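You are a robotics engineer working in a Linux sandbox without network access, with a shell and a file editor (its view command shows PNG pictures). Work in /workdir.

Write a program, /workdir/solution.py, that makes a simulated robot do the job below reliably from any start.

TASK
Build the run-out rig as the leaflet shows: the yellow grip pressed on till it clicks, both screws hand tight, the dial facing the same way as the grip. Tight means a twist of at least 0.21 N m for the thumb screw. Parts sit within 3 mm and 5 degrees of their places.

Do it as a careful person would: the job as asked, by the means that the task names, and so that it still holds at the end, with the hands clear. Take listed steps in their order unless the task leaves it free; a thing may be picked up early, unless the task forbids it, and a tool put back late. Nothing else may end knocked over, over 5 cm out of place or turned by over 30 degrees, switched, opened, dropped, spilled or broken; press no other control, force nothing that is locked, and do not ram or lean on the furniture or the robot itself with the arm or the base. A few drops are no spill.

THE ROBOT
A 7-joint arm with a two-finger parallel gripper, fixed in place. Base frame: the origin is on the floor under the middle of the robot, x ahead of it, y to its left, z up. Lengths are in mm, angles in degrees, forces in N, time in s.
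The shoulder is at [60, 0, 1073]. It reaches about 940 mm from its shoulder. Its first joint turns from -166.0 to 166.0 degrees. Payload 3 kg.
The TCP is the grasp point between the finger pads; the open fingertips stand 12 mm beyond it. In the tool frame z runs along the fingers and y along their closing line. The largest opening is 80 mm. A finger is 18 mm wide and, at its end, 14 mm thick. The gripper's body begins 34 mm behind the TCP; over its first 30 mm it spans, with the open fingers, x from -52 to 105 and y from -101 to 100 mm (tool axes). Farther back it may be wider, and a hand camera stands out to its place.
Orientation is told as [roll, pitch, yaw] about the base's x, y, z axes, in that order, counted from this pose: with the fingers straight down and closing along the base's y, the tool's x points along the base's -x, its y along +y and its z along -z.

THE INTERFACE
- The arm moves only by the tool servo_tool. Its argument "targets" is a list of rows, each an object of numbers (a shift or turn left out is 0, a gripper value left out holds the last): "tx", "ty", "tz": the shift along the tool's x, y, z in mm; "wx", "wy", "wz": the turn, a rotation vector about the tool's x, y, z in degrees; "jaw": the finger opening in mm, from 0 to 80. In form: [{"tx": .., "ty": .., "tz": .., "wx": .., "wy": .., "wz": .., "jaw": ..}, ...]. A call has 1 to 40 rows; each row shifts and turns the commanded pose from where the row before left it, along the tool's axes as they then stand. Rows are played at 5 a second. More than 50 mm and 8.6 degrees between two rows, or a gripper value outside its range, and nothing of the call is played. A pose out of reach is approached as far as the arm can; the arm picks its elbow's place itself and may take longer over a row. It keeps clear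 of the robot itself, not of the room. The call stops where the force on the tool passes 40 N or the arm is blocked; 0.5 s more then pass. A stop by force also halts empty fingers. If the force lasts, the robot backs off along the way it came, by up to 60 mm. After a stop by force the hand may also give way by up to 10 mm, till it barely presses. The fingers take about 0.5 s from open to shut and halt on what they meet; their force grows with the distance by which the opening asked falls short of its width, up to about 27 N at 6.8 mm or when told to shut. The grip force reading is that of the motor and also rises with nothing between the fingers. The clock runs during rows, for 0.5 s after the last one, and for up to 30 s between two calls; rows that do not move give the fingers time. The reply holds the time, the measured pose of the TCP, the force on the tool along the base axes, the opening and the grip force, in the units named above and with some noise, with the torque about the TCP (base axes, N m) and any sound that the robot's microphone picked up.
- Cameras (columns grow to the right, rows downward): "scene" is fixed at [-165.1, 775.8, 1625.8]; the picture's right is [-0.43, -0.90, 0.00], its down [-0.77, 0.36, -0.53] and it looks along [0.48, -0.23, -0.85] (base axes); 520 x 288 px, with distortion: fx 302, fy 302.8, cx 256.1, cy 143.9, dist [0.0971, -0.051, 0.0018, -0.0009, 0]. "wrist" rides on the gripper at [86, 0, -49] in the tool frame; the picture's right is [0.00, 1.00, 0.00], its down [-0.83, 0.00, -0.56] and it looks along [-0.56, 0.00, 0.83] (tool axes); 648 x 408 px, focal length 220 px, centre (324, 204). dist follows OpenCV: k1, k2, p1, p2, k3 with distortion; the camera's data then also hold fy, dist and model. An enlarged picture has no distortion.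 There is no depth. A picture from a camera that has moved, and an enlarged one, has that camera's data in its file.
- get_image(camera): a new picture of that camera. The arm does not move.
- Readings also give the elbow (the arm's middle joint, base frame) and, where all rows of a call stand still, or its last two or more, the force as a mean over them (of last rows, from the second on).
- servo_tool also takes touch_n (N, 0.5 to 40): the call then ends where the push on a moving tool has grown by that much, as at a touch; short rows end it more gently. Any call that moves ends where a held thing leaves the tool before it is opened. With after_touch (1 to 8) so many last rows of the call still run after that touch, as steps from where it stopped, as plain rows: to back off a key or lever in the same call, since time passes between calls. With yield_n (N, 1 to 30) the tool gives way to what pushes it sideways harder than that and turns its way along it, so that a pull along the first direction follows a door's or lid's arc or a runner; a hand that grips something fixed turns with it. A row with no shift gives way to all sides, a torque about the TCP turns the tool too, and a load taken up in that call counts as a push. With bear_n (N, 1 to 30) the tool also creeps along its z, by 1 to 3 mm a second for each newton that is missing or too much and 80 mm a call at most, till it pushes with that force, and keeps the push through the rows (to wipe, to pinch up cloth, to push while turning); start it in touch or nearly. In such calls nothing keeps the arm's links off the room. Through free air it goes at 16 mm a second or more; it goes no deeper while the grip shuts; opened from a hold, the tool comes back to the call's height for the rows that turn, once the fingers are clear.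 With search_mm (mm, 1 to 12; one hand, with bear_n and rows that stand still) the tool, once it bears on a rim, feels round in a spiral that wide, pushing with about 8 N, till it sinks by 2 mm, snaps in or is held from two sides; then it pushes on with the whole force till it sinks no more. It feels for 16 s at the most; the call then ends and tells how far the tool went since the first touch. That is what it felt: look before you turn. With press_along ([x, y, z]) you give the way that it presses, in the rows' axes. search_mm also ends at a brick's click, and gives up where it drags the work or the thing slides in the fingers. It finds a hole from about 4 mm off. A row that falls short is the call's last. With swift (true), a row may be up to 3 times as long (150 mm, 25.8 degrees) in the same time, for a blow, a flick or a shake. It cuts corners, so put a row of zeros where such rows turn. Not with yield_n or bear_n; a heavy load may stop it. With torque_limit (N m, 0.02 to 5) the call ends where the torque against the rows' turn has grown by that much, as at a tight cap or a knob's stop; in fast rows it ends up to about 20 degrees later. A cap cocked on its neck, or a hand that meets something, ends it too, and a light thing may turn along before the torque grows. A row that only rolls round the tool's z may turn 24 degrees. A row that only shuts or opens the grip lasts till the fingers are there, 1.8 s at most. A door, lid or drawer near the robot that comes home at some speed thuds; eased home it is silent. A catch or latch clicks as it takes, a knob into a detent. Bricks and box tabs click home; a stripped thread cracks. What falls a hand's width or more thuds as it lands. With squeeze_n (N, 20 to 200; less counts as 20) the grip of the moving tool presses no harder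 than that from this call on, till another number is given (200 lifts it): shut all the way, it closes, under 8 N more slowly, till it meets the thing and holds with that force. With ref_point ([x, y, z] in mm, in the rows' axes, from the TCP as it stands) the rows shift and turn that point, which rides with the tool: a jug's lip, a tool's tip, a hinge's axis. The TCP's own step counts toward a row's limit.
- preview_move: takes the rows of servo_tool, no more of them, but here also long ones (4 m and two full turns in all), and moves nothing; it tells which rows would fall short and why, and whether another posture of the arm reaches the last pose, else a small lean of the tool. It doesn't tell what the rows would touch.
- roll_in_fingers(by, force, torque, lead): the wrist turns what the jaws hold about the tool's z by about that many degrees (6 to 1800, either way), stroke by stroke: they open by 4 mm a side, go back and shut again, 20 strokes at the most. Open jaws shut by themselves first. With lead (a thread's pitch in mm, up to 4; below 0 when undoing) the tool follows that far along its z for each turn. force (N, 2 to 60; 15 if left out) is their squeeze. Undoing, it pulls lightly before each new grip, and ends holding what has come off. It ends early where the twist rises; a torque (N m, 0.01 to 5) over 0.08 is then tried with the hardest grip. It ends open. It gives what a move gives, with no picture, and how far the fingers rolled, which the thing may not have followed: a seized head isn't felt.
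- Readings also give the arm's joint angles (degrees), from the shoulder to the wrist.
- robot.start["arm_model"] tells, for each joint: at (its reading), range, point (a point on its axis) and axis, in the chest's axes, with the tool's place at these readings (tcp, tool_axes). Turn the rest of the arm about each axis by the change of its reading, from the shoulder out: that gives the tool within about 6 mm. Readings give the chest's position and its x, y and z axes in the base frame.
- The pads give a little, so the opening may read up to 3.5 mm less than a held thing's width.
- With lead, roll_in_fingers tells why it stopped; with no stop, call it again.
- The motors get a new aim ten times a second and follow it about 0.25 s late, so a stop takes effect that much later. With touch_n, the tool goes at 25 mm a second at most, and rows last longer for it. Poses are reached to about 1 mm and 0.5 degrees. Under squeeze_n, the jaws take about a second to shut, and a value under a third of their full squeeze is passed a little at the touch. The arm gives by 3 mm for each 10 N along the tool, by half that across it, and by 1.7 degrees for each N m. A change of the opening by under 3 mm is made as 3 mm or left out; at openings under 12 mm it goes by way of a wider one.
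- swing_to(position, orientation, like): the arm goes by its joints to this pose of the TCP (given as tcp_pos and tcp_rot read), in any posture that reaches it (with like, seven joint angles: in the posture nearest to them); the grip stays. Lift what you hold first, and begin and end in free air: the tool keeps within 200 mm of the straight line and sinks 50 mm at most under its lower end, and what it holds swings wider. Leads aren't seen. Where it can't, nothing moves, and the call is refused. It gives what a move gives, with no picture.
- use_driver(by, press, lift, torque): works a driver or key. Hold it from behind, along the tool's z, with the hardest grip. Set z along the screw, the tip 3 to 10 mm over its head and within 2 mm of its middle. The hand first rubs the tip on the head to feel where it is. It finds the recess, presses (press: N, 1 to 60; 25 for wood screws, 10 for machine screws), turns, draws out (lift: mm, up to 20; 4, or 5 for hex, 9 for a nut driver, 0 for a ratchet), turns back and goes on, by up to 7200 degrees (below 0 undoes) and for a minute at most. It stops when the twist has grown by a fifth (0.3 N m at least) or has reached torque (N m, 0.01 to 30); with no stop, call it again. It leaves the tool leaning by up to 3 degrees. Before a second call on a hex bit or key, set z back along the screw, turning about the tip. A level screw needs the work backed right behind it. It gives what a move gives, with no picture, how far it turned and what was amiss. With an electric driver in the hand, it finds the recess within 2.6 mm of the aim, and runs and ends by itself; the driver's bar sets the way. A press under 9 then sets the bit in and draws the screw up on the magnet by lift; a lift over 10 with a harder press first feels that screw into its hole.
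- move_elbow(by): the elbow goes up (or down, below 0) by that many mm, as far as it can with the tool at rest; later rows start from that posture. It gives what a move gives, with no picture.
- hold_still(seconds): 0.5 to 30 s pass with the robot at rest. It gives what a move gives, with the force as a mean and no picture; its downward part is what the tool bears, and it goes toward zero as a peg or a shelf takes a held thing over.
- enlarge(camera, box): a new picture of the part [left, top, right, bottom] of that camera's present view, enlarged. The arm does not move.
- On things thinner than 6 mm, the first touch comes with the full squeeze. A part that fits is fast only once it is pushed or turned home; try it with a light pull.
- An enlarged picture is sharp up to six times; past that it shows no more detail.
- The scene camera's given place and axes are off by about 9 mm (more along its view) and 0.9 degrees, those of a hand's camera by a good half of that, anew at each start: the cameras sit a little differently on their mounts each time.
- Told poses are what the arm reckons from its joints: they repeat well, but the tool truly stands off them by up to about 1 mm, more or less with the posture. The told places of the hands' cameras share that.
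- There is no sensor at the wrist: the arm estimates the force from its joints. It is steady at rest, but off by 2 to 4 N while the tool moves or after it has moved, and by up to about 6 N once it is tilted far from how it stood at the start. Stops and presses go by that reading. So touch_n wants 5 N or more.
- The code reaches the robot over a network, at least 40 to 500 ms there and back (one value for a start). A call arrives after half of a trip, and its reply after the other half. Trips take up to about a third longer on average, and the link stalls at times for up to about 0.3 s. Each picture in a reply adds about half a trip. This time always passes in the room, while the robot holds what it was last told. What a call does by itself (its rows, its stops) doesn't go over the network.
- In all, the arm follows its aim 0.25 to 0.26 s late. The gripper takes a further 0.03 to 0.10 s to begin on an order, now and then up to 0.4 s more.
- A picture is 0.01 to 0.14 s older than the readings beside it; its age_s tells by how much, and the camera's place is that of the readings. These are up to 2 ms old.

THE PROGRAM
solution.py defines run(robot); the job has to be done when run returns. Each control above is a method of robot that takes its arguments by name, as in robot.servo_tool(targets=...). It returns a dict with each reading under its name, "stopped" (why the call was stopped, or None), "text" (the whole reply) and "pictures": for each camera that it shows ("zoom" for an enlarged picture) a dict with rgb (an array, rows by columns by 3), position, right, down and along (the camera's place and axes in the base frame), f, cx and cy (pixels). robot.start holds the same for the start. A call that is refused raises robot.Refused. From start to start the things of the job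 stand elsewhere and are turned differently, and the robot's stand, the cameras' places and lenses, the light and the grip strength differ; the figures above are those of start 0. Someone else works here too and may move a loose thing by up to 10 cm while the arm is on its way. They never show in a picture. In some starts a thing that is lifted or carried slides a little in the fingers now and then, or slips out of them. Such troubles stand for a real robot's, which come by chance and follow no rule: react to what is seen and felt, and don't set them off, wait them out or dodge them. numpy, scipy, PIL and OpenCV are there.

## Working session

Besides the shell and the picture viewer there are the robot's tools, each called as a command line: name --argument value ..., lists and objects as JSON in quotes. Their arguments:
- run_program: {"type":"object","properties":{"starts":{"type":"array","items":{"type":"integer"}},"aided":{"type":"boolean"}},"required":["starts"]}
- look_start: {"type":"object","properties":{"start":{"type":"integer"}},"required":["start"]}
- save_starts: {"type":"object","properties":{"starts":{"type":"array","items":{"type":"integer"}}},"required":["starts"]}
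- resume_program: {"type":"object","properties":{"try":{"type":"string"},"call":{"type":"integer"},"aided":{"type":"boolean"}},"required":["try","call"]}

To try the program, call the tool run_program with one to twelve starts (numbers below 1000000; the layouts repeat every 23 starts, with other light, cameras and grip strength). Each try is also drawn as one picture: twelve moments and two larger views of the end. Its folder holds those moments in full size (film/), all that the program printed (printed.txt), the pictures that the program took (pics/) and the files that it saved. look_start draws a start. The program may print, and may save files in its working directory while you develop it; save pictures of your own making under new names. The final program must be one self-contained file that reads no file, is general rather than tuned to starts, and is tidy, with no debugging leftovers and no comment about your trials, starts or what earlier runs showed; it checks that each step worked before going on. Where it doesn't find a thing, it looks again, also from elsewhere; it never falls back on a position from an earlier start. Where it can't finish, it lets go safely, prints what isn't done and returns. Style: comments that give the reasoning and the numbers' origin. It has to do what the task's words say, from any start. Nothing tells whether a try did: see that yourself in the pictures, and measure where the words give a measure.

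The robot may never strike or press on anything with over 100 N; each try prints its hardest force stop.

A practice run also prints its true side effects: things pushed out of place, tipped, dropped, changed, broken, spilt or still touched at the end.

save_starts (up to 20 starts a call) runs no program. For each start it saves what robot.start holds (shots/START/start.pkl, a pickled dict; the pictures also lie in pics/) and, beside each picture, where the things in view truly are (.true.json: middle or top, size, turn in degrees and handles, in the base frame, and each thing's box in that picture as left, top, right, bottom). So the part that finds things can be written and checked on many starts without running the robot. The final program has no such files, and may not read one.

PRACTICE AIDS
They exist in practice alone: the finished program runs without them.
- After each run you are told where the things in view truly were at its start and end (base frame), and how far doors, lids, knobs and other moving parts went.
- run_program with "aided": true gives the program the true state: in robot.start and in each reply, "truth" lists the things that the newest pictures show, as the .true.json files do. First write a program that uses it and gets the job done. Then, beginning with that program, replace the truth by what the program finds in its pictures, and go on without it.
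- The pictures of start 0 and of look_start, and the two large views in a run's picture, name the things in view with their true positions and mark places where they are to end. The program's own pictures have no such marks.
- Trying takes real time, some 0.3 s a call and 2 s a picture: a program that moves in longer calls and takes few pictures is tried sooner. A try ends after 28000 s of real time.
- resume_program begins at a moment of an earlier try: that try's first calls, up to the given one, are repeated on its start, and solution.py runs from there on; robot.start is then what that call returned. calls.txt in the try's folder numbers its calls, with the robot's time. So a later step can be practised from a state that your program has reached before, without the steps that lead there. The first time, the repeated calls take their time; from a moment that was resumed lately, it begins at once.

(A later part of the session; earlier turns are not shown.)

```bash
cd /workdir; ps aux | grep -E "land|python" | grep -v grep | head; cat /tmp/land.txt | tail -60; ls runs | tail -20; wc -l src/*.py; cat dev/lg.sh
```

```text
340 ok  0 second screw rest0 push1 z0 [(2, 'base'), (26, 'black block')]  black block0>0(0.1) 28>54(3.1) 3s
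341 BAD 17 bridge rest0 push0 z0 [(25, 'base'), (28, 'grip')]  NONE 0s
342 ok  14 bridge rest0 push37 z0 [(3, 'base'), (25, 'pillar')]  0>0(0.2) 0s
343 ok  0 second screw rest0 push0 z0 [(7, 'leaflet'), (48, 'black block')]  17>17(7.7) 37>45(1.5) 2s
344 ok  26 first screw rest0 push0 z0 [(16, 'black block'), (70, 'grip')]  8>8(8.1) 37>45(1.4) 2s
345 BAD 5 bridge rest0 push0 z0 [(3, 'base'), (23, 'end stop')]  NONE 0s
346 ok  32 end stop rest1 push0 z21 [(0, 'base'), (14, 'vee block')]  0>1(9.5) 45>45(6.2) 0>0(0.0) 17s
347 ok  12 test bar rest0 push0 z0 [(4, 'bush'), (17, 'white block')]  0>0(7.1) 0>0(0.4) 1s
348 ok  4 end stop rest0 push0 z21 [(1, 'base'), (15, 'vee block')]  0>0(0.0) 0s
349 ok  13 grip rest1 push0 z0 [(29, 'white block'), (64, 'pillar')]  0>0(9.4) 54>36(5.1) 9>9(0.3) 8s
350 ok  6 bush rest2 push0 z0 [(75, 'grip'), (81, 'base')]  45>44(5.4) 1>0(0.4) 4s
351 ok  10 bridge rest0 push0 z0 [(21, 'base'), (37, 'pillar')]  0>0(0.2) 0s
352 ok  4 test bar rest0 push0 z0 [(3, 'white block'), (7, 'base')]  0>0(6.7) 0>0(0.6) 1s
353 ok  2 second screw rest0 push0 z0 [(9, 'black block'), (13, 'base')]  12>12(9.3) 37>45(1.4) 2s
354 ok  12 bridge rest0 push0 z0 [(5, 'thumb screw'), (14, 'base')]  0>0(1.0) 1s
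355 ok  8 end stop rest0 push0 z0 [(23, 'base'), (65, 'vee block')]  0>0(0.1) 0s
356 ok  0 test bar rest0 push34 z0 [(2, 'grip'), (12, 'white block')]  0>0(1.6) 0s
357 ok  11 test bar rest0 push10 z0 [(3, 'white block'), (73, 'leaflet')]  0>0(4.1) 0s
358 ok  13 bridge rest0 push0 z0 [(37, 'black block'), (62, 'grip')]  0>0(2.5) 0s
359 ok  8 first pillar rest1 push0 z0 [(4, 'base'), (46, 'thumb screw')]  0>0(9.3) 27>63(4.6) 3s
360 ok  15 dial rest0 push0 z0 [(14, 'black block'), (55, 'leaflet')]  9>9(7.6) 45>45(3.4) 8s
361 ok  12 grip rest2 push0 z0 [(46, 'pillar'), (64, 'base')]  18>18(0.5) 0s
362 ok  13 front vee block rest1 push0 z0 [(5, 'white block'), (13, 'base')]  0>0(5.9) 45>45(2.7) 8s
363 ok  1 dial rest0 push0 z0 [(10, 'black block'), (28, 'base')]  36>36(12.8) 36>54(4.1) 9s
364 ok  10 rear vee block rest1 push8 z21 [(0, 'base'), (52, 'white block')]  0>0(6.2) 36>54(3.0) 8s
365 ok  1 second screw rest0 push0 z0 [(9, 'base'), (65, 'end stop')]  37>45(2.7) 1s
366 ok  0 front vee block rest1 push0 z0 [(3, 'base'), (65, 'vee block')]  36>54(6.5) 0>0(0.1) 8s
367 BAD 13 grip rest2 push6 z0 [(3, 'base'), (58, 'vee block')]  NONE 0s
368 ok  17 test bar rest0 push40 z0 [(2, 'white block'), (87, 'pillar')]  white block1>1(0.2) 0>0(0.5) 1s
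369 ok  13 second screw rest0 push0 z0 [(22, 'base'), (48, 'grip')]  8>8(9.3) 37>45(1.5) 2s
370 ok  6 second screw rest0 push0 z0 [(102, 'black block'), (118, 'base')]  46>36(2.5) 1s
371 ok  16 test bar rest0 push0 z0 [(48, 'base'), (57, 'white block')]  0>0(4.6) 0>0(0.4) 1s
372 ok  10 first screw rest0 push0 z0 [(49, 'black block'), (115, 'bush')]  1>1(4.7) 37>45(1.5) 2s
373 ok  10 dial rest0 push0 z0 [(19, 'black block'), (64, 'leaflet')]  0>0(9.4) 36>54(4.3) 10s
374 ok  13 front vee block rest2 push0 z19 [(1, 'base'), (22, 'vee block')]  45>45(4.1) 7s
375 ok  5 dial rest1 push3 z0 [(2, 'base'), (61, 'vee block')]  0>0(8.2) 36>54(3.8) 9s
376 ok  6 first pillar rest1 push0 z20 [(0, 'base'), (4, 'vee block')]  0>0(7.1) 27>63(3.0) 2s
377 ok  14 test bar rest0 push0 z0 [(22, 'white block'), (54, 'pillar')]  black block1>1(0.2) 0>0(0.4) 2s
378 ok  11 second pillar rest1 push0 z0 [(80, 'bush'), (89, 'white block')]  18>72(3.7) 2s
379 ok  12 bridge rest0 push0 z0 [(30, 'black block'), (95, 'leaflet')]  0>0(0.8) 0s
380 ok  10 end stop rest0 push0 z0 [(96, 'white block'), (118, 'pillar')]  0>0(0.0) 0s
381 BAD 14 second screw rest0 push17 z0 [(2, 'base'), (11, 'black block')]  NONE 0s
382 ok  0 test bar rest0 push42 z0 [(1, 'base'), (4, 'white block')]  0>0(2.4) 0s
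383 ok  4 rear vee block rest0 push0 z0 [(13, 'end stop'), (32, 'pillar')]  0>0(2.9) 0s
384 ok  26 first pillar rest1 push0 z0 [(19, 'white block'), (35, 'base')]  9>9(9.2) 27>63(2.1) 2s
385 ok  16 test bar rest0 push12 z0 [(1, 'white block'), (17, 'pillar')]  0>0(1.4) 0s
386 ok  6 end stop rest1 push0 z0 [(38, 'base'), (95, 'vee block')]  45>44(6.7) 1>0(0.0) 8s
387 ok  6 grip rest1 push0 z0 [(16, 'black block'), (50, 'base')]  27>64(7.9) 1>0(0.0) 4s
388 ok  8 end stop rest2 push0 z0 [(7, 'grip'), (76, 'white block')]  18>18(12.7) 45>44(5.5) 1>0(0.1) 16s
389 ok  26 rear vee block rest3 push0 z20 [(1, 'base'), (69, 'thumb screw')]  36>54(8.3) 54>36(3.1) 8s
390 ok  11 bridge rest0 push0 z0 [(12, 'black block'), (130, 'thumb screw')]  0>0(0.1) 0s
391 ok  26 rear vee block rest1 push0 z20 [(0, 'base'), (47, 'thumb screw')]  36>54(6.5) 9>9(0.1) 8s
392 ok  16 test bar rest0 push0 z0 [(9, 'white block'), (20, 'pillar')]  0>0(6.6) 0>0(0.4) 1s
393 ok  12 grip rest1 push0 z0 [(50, 'base'), (60, 'test bar')]  27>64(7.5) 10>9(0.4) 4s
394 ok  4 second screw rest0 push0 z0 [(98, 'base'), (131, 'end stop')]  37>45(1.3) 0s
395 ok  8 rear vee block rest1 push0 z0 [(51, 'grip'), (59, 'pillar')]  0>1(5.3) 44>45(2.1) 7s
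396 ok  11 grip rest1 push0 z0 [(33, 'base'), (45, 'end stop')]  27>64(7.4) 1>0(0.1) 4s
397 ok  16 first pillar rest1 push29 z20 [(1, 'base'), (3, 'vee block')]  0>0(9.5) 27>63(3.9) 3s
398 ok  16 second screw rest0 push0 z0 [(9, 'black block'), (64, 'bush')]  37>45(2.7) 1s
399 ok  17 first screw rest0 push2 z0 [(4, 'base'), (25, 'grip')]  46>8(13.1) 37>45(1.5) 2s
023_start1
023_start13
023_start7
023_start8
024_start13
024_start31
024_start35
024_start46
025_start33
025_start37
025_start38
025_start39
026_start12
026_start14
026_start15
026_start16
027_start18
027_start19
027_start20
027_start21
   105 src/a_geom.py
   157 src/b_shape.py
   173 src/c_parts.py
   197 src/d_view.py
   276 src/e_scene.py
   130 src/f_reach.py
   209 src/g_plan.py
   166 src/h_arm.py
   197 src/i_find.py
   500 src/j_job.py
  2110 total
#!/bin/bash
# lg.sh RUN [from] [to] : filtered log
sed "s/stops so far[^|]*|\?//" runs/$1/log.txt | awk -F'[][]' -v a=${2:-0} -v b=${3:-99999} '$2>=a && $2<=b' | grep -v '\. servo [0-9]* t .* w [0-9.]* $' | grep -v 'touch_n=10 t .* w [0-9.]* $' | grep -v '\. enlar' | grep -v '\. lag' | sed 's/ cpu [0-9.]*$//; s/  */ /g' | cut -c1-200
```

```bash
cd /workdir; cat src/j_job.py
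```

```text
# ---------------------------------------------------------------- the job

BAR_AXIS = PLATE + 18 + 6 * np.sqrt(2)      # a 12 mm bar in a square notch
BAR_BUTT = STOP_Y - 8
PILLAR_FOOT = PLATE - 6
BRIDGE_TOP = PILLAR_FOOT + 52 + 12
SCREW_RUN = 5.0                             # from resting on its thread down to the bridge
# N m. Even a weak grip reaches the first twist; the second adds a margin as far as the fingers hold.
TIGHT, FIRM = 0.22, 0.33

# Where to try again if a part comes down on a rim, in mm across and along the closing line.
# The camera judges the first of these directions less well; the chamfers catch about 1 mm.
PECKS = [(0, 0), (1.4, 0), (-1.4, 0), (0, 1.3), (0, -1.3), (2.8, 0), (-2.8, 0),
         (1.5, 1.5), (-1.5, -1.5), (1.5, -1.5), (-1.5, 1.5)]


class Step:
    """A part and its seat on the base.

    depth is how far short of the seat the part may first touch something, rim how far short of
    it the close fit begins.
    """

    def __init__(self, name, kind, seat, rim, depth=None):
        self.name, self.kind, self.seat, self.rim = name, kind, seat, rim
        # The halts on the way in; they are closer for the grip, which needs their room on the table.
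        self.marks = (depth or rim) + np.array([14, 10, 7, 4.5, 2.5]) * (0.7 if kind is GRIP else 1)


STEPS = [Step("rear vee block", VEE, shift(0, VEE_Y[0], PLATE), 9),
         Step("front vee block", VEE, shift(0, VEE_Y[1], PLATE), 9),
         Step("end stop", STOP, shift(0, STOP_Y, PLATE), 9),
         Step("test bar", BAR, shift(0, BAR_BUTT - 3, BAR_AXIS) @ FACING_FRONT, 8, 18),
         Step("grip", GRIP, shift(0, BAR_BUTT - 134, BAR_AXIS) @ FACING_FRONT, 14, 18),
         Step("first pillar", PILLAR, shift(POST_X, POST_Y, PILLAR_FOOT), 6),
         Step("second pillar", PILLAR, shift(-POST_X, POST_Y, PILLAR_FOOT), 6),
         Step("bridge", BRIDGE, shift(0, POST_Y, BRIDGE_TOP - 12), 7),
         Step("first screw", SCREW, shift(POST_X, POST_Y, PILLAR_FOOT), 59, 64),
         Step("second screw", SCREW, shift(-POST_X, POST_Y, PILLAR_FOOT), 59, 64),
         Step("bush", BUSH, shift(0, POST_Y, BRIDGE_TOP - 11), 11),
         Step("dial", DIAL, shift(0, POST_Y, BRIDGE_TOP + 12 - 37), 23, 37)]
BUILDS_ON = {BAR: (STOP,), GRIP: (STOP, BAR), PILLAR: (PILLAR,), BRIDGE: (PILLAR,), SCREW: (BRIDGE,), DIAL: (BUSH,)}


class Job:
    def __init__(self, robot):
        self.arm, self.scene = Arm(robot), Scene()
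        self.look, self.planner = Lookout(self.arm, self.scene), Planner(self.arm.linkage, self.scene)
        self.base = self.scene.base
        self.fitted = {}        # the thing that each step has put in
        self.done = set()       # the other tasks that are finished
        self.upset = False      # whether a setback has left the hand and the table in doubt

    # ------------------------------------------------------------ measuring

    def slide(self, fitting):
        """The likeliest pose of a part that has slid or swung far, yet is still between the pads."""
        arm, kind, fits = self.arm, self.arm.load.kind, []
        now, tcp = arm.pose @ arm.load.pose, arm.pose[:3, 3]
        view = arm.close_up(carry(now, kind.corners), 30)
        offsets = np.mgrid[-36:37:2, 0:1, -36:37:2].reshape(3, -1).T @ arm.pose[:3, :3].T
        poses = [about(tcp, turn(arm.pose[:3, 1], swing)) @ now for swing in range(-60, 61, 4)]
        scores = np.array([([1, 0.3, 0] @ self.scene.scores(kind, T, offsets, [view], 1.5))
                           * kind.contains(carry(inv(T), tcp - offsets), 4) for T in poses])
        scores -= 1e-3 * np.linalg.norm(offsets, axis=1)
        for _ in range(8):
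            k, i = np.unravel_index(scores.argmax(), scores.shape)
            scores[max(k - 1, 0):k + 2, np.linalg.norm(offsets - offsets[i], axis=1) < 5] = 0
            fits.append(fit(kind, shift(*offsets[i]) @ poses[k], [view], **fitting))
        return max(fits, key=lambda f: f.proof).pose

    def measure_load(self):
        """Measures how the part sits in the fingers, between which it may have slid or swung."""
        arm, load = self.arm, self.arm.load
        now, tcp = arm.pose @ load.pose, arm.pose[:3, 3]
        fitting = dict(doubt=[1.5, 0.4, 1.5, 0.7, 2.5, 0.7], blockers=self.scene.blockers(), axes=arm.pose, pivot=tcp)
        starts = [shift(z=slide) @ about(tcp, turn(arm.pose[:3, 1], swing)) @ now
                  for slide, swing in [(0, 0), (-4, 0), (-8, 0), (4, 0), (0, 4), (0, -4)]]
        found = self.look.measure(load.kind, starts, **fitting)[0]
        if found.proof < 0.62:
            far = self.look.measure(load.kind, [self.slide(fitting)], **fitting)[0]
            found = far if far.proof > max(0.5, found.proof + 0.04) else found
        # The bar may point at the camera and show few clean edges, but its vees forgive much.
        seen = found.proof > FAIR or (load.kind is BAR and found.support > 0.45)
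        if not seen or abs(arm.width - load.width) > 2:
            raise Setback(f"the {load.kind.name} has shifted in the fingers")
        load.pose = inv(arm.pose) @ found.pose

    def measure_rig(self):
        """The base's pose as it appears from here: the arm's reckoning differs with its posture."""
        arm, pose = self.arm, self.base.pose
        carried = [(arm.load.kind, arm.pose @ arm.load.pose)] if arm.load else []
        for thing in [self.base] + [t for t in self.scene.all(BRIDGE) if t.seat is not None]:
            seat = UP if thing is self.base else thing.seat
            found = self.look.measure(thing.kind, [pose @ seat], [1, 1, 0.4, 0.1, 0.1, 0.5],
                                      self.scene.blockers(thing) + carried)[0]
            if found.proof > FAIR:
                pose = found.pose @ inv(seat)
            elif found.count > 100:
                raise Setback(f"the {thing.kind.name} is no longer where it was")
        return pose

    def check(self, thing, step, goal):
        """Makes sure that a part sits in its seat, looking from elsewhere too if it seems not to."""
        kind, seat, views = thing.kind, inv(self.base.pose) @ thing.pose, []
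        # The bar is free to slide lengthwise; the other parts can stick above their seats.
        out, doubt, play = (-Y, [0.8, 2.5, 0.8], 4) if kind is BAR else (Z, [0.8, 0.8, 2.5], 2.5)
        for attempt in range(3):
            if attempt:
                self.look.vantage(carry(thing.pose, kind.bulk), 150, views, [thing])
                goal = self.measure_rig() @ seat
            starts = [shift(*self.base.pose[:3, :3] @ out * gap) @ goal for gap in (0, 4, 8, -3)]
            found, colour, view = self.look.measure(kind, starts, doubt + [2, 2, 2], self.scene.blockers(thing),
                                                    axes=self.base.pose)
            views.append(view)
            seen = found.proof > (FAIR if colour > 0.3 else SURE)
            if seen and near(found.pose @ shift(*kind.middle), goal @ shift(*kind.middle), play, 3.5):
                return
        thing.pose = found.pose if seen else None
        raise Setback(f"the {step.name} is not in its seat")

    # ------------------------------------------------------------ taking and leaving

    def grip(self, thing, tool, width, gap):
        """Comes down round a thing with that gap beside each finger, and shuts the fingers on it."""
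        arm = self.arm
        arm.jaws(width + 2 * gap)
        aim = arm.home_in(tool, -Z, (45, 32, 22))
        if arm.move(aim, step=5, touch_n=8) and (arm.pose - tool)[2, 3] > 2.5:
            raise Setback(f"a finger has met something beside the {thing.kind.name}")
        arm.jaws(0)
        if abs(arm.width - width + 0.7) > 2.5:      # the pads give a little
            arm.jaws(width + 2 * gap)
            raise Setback(f"the {thing.kind.name} is not between the fingers")

    def take(self, thing, plan):
        """Takes hold of a thing as planned; gives False if a close look calls for another plan."""
        arm, relief = self.arm, self.look.relief()
        hover = shift(z=70) @ levelled(np.array([thing.pose @ plan.grasp]))[0]
        arm.jaws(80 if finger_room(relief, hover[None], 80, 8)[0] > 10 else plan.width + 5)
        arm.travel(hover, relief)
        self.look.confirm(thing)
        relief = self.look.relief()
        (cost,), (gap,), (tool,) = self.planner.approaches(relief, np.array([thing.pose @ plan.grasp]),
                                                           np.array([plan.width]), thing.askew)
        if np.isinf(cost):
            return False
        if not near(arm.pose, shift(z=70) @ tool, 10, 8):
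            arm.travel(shift(z=70) @ tool, relief)
        self.grip(thing, tool, plan.width, gap)
        # The fingers centre and square the part; in their plane it stays where it lay.
        miss = to_six(inv(tool) @ arm.pose) * (1, 0, 1, 0, 1, 0)
        arm.load, thing.pose = Load(thing, inv(plan.grasp @ from_six(miss)), arm.width), None
        return True

    def tool_for(self, goal):
        """The tool pose that puts the held part at the goal; a round part is not spun for that."""
        load = self.arm.load
        if not load.kind.period:
            now = self.arm.pose @ load.pose
            goal = frame(*(swing_onto(now[:3, 2], goal[:3, 2]) @ now)[:3, :3].T, goal[:3, 3])
        return goal @ inv(load.pose)

    def let_go(self, pose, opening):
        arm = self.arm
< truncated lines 209-262 >
...(10, 18):      # a chamfer takes the firmer push to draw the part aside
            gap = (tool - arm.pose)[:3, 3] @ way
            if gap < step.rim - 4 or not arm.move(shift(*(4 - step.rim) * way) @ aim, step=1.5, touch_n=force):
                arm.move(shift(*1.5 * way) @ aim, step=1.5 if step.rim < 20 else 3, touch_n=force)
            gap = (tool - arm.pose)[:3, 3] @ way
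            if gap < 2:
                break
        return gap < step.rim - 3

    def press_on(self, step, tool, aim, way):
        """Presses the grip onto the bar till it clicks; gives whether it did.

        That takes about 12 N, at which the end stop leans back on its pins by 5 mm. From about
        17 N on it rides up off them, so the push grows by a millimetre at a time.
        """
        arm, idle, clicked = self.arm, self.arm.force, False
        for ahead in [*range(-17, 0, 3), *range(0, 20)]:
            arm.move(shift(*ahead * way) @ aim, step=1.5, rest=1)
            past, push = (arm.pose - tool)[:3, 3] @ way, (idle - arm.force) @ way
            clicked = any(word in str(arm.reply.get("heard")) for word in ("snap", "click"))
            if clicked or past > 7 or (push > 7 and past < -5):
                break
        if past > 7 and not clicked:
            arm.move(shift(*-step.marks[0] * way) @ aim, step=5)
            raise Setback("the grip does not click")
        # Drawing back to the seat lets the stop stand upright again, with the bar just clear of it.
        for _ in range(4 if clicked else 0):
            past = (arm.pose - tool)[:3, 3] @ way + 0.3
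            if past < 0.5:
                break
            ahead -= max(past, ahead - 3)
            arm.move(shift(*ahead * way) @ aim, step=1.5, rest=1)
        return clicked

    def fit_in(self, step, plan, seat):
        """Carries the held part to its seat and puts it in; gives the seat's pose as it appears there."""
        arm, load, relief = self.arm, self.arm.load, self.look.relief()
        way = self.base.pose[:3, 1] if step.kind is GRIP else -Z
        planned = plan.goal @ inv(load.pose)
        arm.travel(shift(*(18 * Z - step.marks[0] * way)) @ planned, relief)
        self.measure_load()
        goal = self.measure_rig() @ seat
        pecks = PECKS[:2 if step.kind is BAR else None]     # a vee is hard to miss
        for k, peck in enumerate(pecks):
            sides = np.array([np.cross(arm.pose[:3, 1], way), arm.pose[:3, 1]])
            tool = self.tool_for(shift(*peck @ sides) @ goal)
            if not near(tool, planned, 6, 4) and np.isinf(arm.linkage.cost(relief, tool[None], np.array([arm.width]))[0]):
                raise Setback(f"the {load.kind.name} has shifted too far in the fingers")
            aim = arm.home_in(tool, way, step.marks, load.pose[:3, 3])
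            idle = arm.force
            if (self.press_on if step.kind is GRIP else self.slide_in)(step, tool, aim, way):
                self.let_go(plan.goal, plan.release)
                return goal
            felt = sides @ (arm.force - idle)
            if k == 0 and np.linalg.norm(felt) > 3:     # a chamfer pushes the part towards its seat
                pecks.insert(1, 1.2 * unit(felt))
            arm.move(shift(*-step.marks[0] * way) @ aim, step=5)
            self.measure_load()
        raise Setback(f"the {step.name} does not go in")

    def next_carry(self, step):
        """The thing to carry next for a step, and the plan; it may be a neighbour that is in the way."""
        kind, seat = step.kind, self.base.pose @ step.seat
        seats, run_up = [(seat, 0)], -step.marks[0] * self.base.pose[:3, 1] if kind is GRIP else None
        if kind is DIAL:    # it may go in facing any way, at the price of being turned afterwards
            seats += [(seat @ turn(Z, a), 1.5) for a in range(20, 360, 20)]
        parts = sorted((t for t in self.scene.loose() if t.kind is kind), key=lambda t: t.distance(seat[:3, 3]))
        # One that was dropped may be lying in the seat.
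        if not parts or any(t.pose is None and t.last is not None for t in self.scene.all(kind)):
            raise Setback(f"a {kind.name} is not found")
        for part in parts:
            riders = self.scene.riders(part)
            plan = self.planner.transfer(riders[0], []) if riders else self.planner.transfer(part, seats, run_up)
            if plan:
                return (riders or [part])[0], plan
        for part in parts:
            carry_away = self.planner.hindrance(part, seats, run_up)
            if carry_away:
                return carry_away
        # Seen from afar, it may have seemed to lie closer to others than it does.
        self.look.vantage(carry(parts[0].pose, kind.bulk), 170, [], parts[:1])
        self.look.confirm(parts[0])
        raise Setback(f"no grasp reaches the {step.name}")

    def install(self, step):
        """Brings a part to its seat, with as many changes of grasp as that takes."""
        if self.base.pose is None:
            raise Setback("the base plate is not found")
        for _ in range(8):
            thing, plan = self.next_carry(step)
            riders = self.scene.riders(thing)
            holders = [t for t in self.scene.loose() if t.kind is WHITE_BLOCK and thing in self.scene.riders(t)]
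            if not self.take(thing, plan) or (thing.kind is BAR and holders and not self.draw_bar(*holders)):
                continue
            if thing.kind in HOLDERS:
                self.drag(plan, riders)
                continue
            if self.arm.rise(45, step=8):
                raise Setback(f"the {thing.kind.name} does not come up")
            if not plan.final:
                self.lay_down(plan.goal, plan.release)
                continue
            seat = inv(self.base.pose) @ plan.goal
            goal = self.fit_in(step, plan, seat)
            if step.kind is not GRIP:       # its click is its proof; it then moves with the bar
                self.check(thing, step, goal)
            thing.seat, self.fitted[step] = seat, thing
            return
        raise Setback(f"no way was found to carry the {step.name}")

    # ------------------------------------------------------------ working on fitted parts

    def go_over(self, thing, grasps, width, swing):
        """Goes over a fitted part for a grasp that can swing round it; gives the grasp and the base's pose."""
        grasp = self.planner.twist(thing, grasps, width, swing)
        if grasp is None:
            raise Setback(f"no grasp reaches the {thing.kind.name}")
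        self.arm.jaws(80)
        self.arm.travel(shift(z=65) @ thing.pose @ grasp, self.look.relief())
        return grasp, self.measure_rig()

    def recheck(self, step):
        """Checks a part that was fitted earlier; if it has left its seat, its step is due again."""
        thing = self.fitted[step]
        self.look.vantage(carry(thing.pose, thing.kind.bulk), 150, [], [thing])
        goal = self.measure_rig() @ thing.seat
        try:
            self.check(thing, step, goal)
        except Setback:
            thing.seat = None
            del self.fitted[step]
            raise

    def settle_bar(self):
        """Slides the bar by its grip till it lies just clear of the end stop."""
        arm, grip = self.arm, self.fitted[STEPS[4]]
        grasps = [T @ shift(z=9) @ turn(Y, tilt) @ TOOL_DOWN for T in GRIP.twins(UP) for tilt in range(0, 360, 10)]
        for _ in range(4):
            self.look.vantage(carry(grip.pose, GRIP.bulk), 150, [], [grip])
            rig = self.measure_rig()
            seat, way = rig @ grip.seat, rig[:3, 1]
            found = self.look.measure(GRIP, [shift(*way * d) @ seat for d in (0, -4, 4, -8, -12, -16, -20)],
                                      [0.8, 3, 0.5, 0.5, 0.5, 0.5], self.scene.blockers(grip), axes=rig)[0]
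            short = (seat - found.pose)[:3, 3] @ way
            if found.proof < FAIR:
                raise Setback("the grip is not seen on the bar")
            if -1 < short < 1.8:
                return
            grip.pose = self.base.pose @ inv(rig) @ found.pose
            grasp, there = self.go_over(grip, grasps, 30, (0, 0))
            self.grip(grip, there @ inv(rig) @ found.pose @ grasp, 30, 8)
            arm.move(shift(*way * (short - 0.3)) @ arm.aim, step=1.5, touch_n=6)
            grip.pose = self.base.pose @ grip.seat
            arm.jaws(46)
            arm.rise(65)
        raise Setback("the bar does not come to lie at the end stop")

    def tighten(self, step):
        """Runs a screw down and tightens it, holding its head from above."""
        arm, screw = self.arm, self.fitted[step]
        # At this height the fingertips stay 4 mm over the bridge when the screw is home.
        grasps = [shift(z=85) @ turn(Z, a) @ TOOL_DOWN for a in range(0, 360, 20)]
        grasp, rig = self.go_over(screw, grasps, 28, (-110, 110))
        found = self.look.measure(SCREW, [rig @ screw.seat @ shift(z=-d) for d in (0, 3, 5)], [0.5, 0.5, 2, 0.5, 0.5, 0.5],
                                  self.scene.blockers(screw))[0]
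        self.grip(screw, shift(z=np.clip((found.pose - rig @ screw.seat)[2, 3], -5, 0)) @ rig @ screw.seat @ grasp, 28, 8)
        for _ in range(4):      # the thread's pitch is 1 mm
            stopped = arm.read(arm.robot.roll_in_fingers(by=900, lead=1, torque=TIGHT))
            if stopped:
                break
        tight = "torque asked" in str(stopped)
        if tight:
            arm.read(arm.robot.roll_in_fingers(by=40, lead=1, torque=FIRM))
        arm.jaws(44)
        arm.rise(65)
        if not tight:
            raise Setback(f"the {step.name} has not come tight ({stopped})")
        arm.jaws(80)
        screw.pose = self.base.pose @ screw.seat @ shift(z=-SCREW_RUN)
        self.check(screw, step, self.measure_rig() @ screw.seat @ shift(z=-SCREW_RUN))
        screw.seat = screw.seat @ shift(z=-SCREW_RUN)

    def face_dial(self):
        """Turns the dial in its bush till it faces the way of the grip."""
        arm, dial = self.arm, self.fitted[STEPS[-1]]
        # Across the bezel, 7 mm over its middle, so that the palm clears the dial's cap.
        grasps = [shift(0, -4, 78) @ turn(Z, a) @ TOOL_DOWN for a in (90, -90)]
        for _ in range(6):
            swing = -heading(dial.seat[:3, 0])
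            if self.planner.twist(dial, grasps, 56, (0, swing)) is None:
                swing /= 2      # the wrist hasn't the range for all of it at once
            grasp, rig = self.go_over(dial, grasps, 56, (0, swing))
            found = self.look.measure(DIAL, [rig @ dial.seat @ turn(Z, a) for a in (0, -10, 10)],
                                      [0.8, 0.8, 1, 1, 1, 8], self.scene.blockers(dial))[0]
            if found.proof < FAIR:
                raise Setback("the dial is not seen in its bush")
            facing = heading((inv(rig) @ found.pose)[:3, 0])
            if abs(facing) < 2:
                return
            swing += (heading(dial.seat[:3, 0]) - facing + 180) % 360 - 180
            pose = rig @ STEPS[-1].seat @ turn(Z, facing)
            self.grip(dial, pose @ grasp, 56, 8)
            start, axis = arm.aim, pose[:3, 3] + (arm.aim - arm.pose)[:3, 3]
            arm.move(*[about(axis, turn(Z, a)) @ start for a in np.linspace(0, swing, 2 + int(abs(swing) / 7))[1:]])
            dial.seat = STEPS[-1].seat @ turn(Z, facing - rotvec(inv(start) @ arm.pose)[2])
            dial.pose = self.base.pose @ dial.seat
            arm.jaws(72)
            arm.rise(65)
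        raise Setback("the dial does not come to face the front")

    # ------------------------------------------------------------ the whole

    def clear_hand(self):
        """Draws the hand up, and lays down whatever it holds."""
        arm = self.arm
        if arm.pose[2, 3] < TABLE + 220:
            arm.rise(60)
        if arm.load:
            goal = self.planner.resting_place(arm.load.thing, arm.load.pose, arm.width)
            if goal is None:    # as it is, then, with its lowest point on the table
                goal = arm.pose @ arm.load.pose
                corners = carry(goal, arm.load.kind.corners)
                goal = shift(*self.planner.free_spot(arm.load.thing) - [*corners.mean(0)[:2], corners[:, 2].min()]) @ goal
            self.lay_down(goal, arm.width + 18)
        elif arm.width < 70 and finger_room(self.look.relief(), arm.pose[None], 80, 8)[0] > 10:
            arm.jaws(80)

    def recover(self, step, wide):
        """Clears the hand and looks anew after a setback. At the rig, it may have upset what the step builds on."""
        at_rig = self.base.pose is not None and np.hypot(*(self.arm.pose - self.base.pose)[:2, 3]) < 180
        self.clear_hand()
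        for earlier in list(self.fitted) if step and at_rig else []:
            if earlier.kind in BUILDS_ON.get(step.kind, ()):
                with suppress(Setback):     # its step is then due again
                    self.recheck(earlier)
        if self.done:
            self.look.refresh(wide)

    def tasks(self):
        """What there is to do, in the leaflet's order, as (name, step or None, action)."""
        tasks = [("finding the parts", None, self.look.take_stock)]
        for step in STEPS:
            tasks.append((f"fitting the {step.name}", step, partial(self.install, step)))
            if step.kind is GRIP:
                tasks += [("checking the end stop", None, partial(self.recheck, STEPS[2])),
                          ("laying the bar at its stop", None, self.settle_bar)]
            if step is STEPS[9]:
                tasks += [(f"tightening the {s.name}", None, partial(self.tighten, s)) for s in STEPS[8:10]]
        return tasks + [("turning the dial to the front", None, self.face_dial),
                        ("making sure that the bar is still at its stop", None, self.settle_bar)]

    def build(self):
        """Works through the tasks, starting afresh after a setback; gives those that are left undone."""
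        setbacks = Counter()
        while True:
            left = [task for task in self.tasks() if task[0] not in self.done and task[1] not in self.fitted]
            if not left or setbacks[left[0][0]] >= 8:
                return [name for name, _, _ in left]
            name, step, action = left[0]
            try:
                if self.upset:
                    self.recover(step, wide=setbacks[name] > 1)
                self.upset = False
                action()
                if step is None:
                    self.done.add(name)
            except Exception as setback:     # whatever went wrong, the hand is then cleared safely
                print(f"Setback in {name}: {setback}.")
                setbacks[name] += 1
                self.upset = True


def run(robot):
    job = Job(robot)
    left = job.build()
    try:
        job.clear_hand()
    except Exception as setback:
        print(f"Setback in clearing the hand: {setback}.")
    print("Not done: " + ", ".join(left) + "." if left else "The rig is built.")
```

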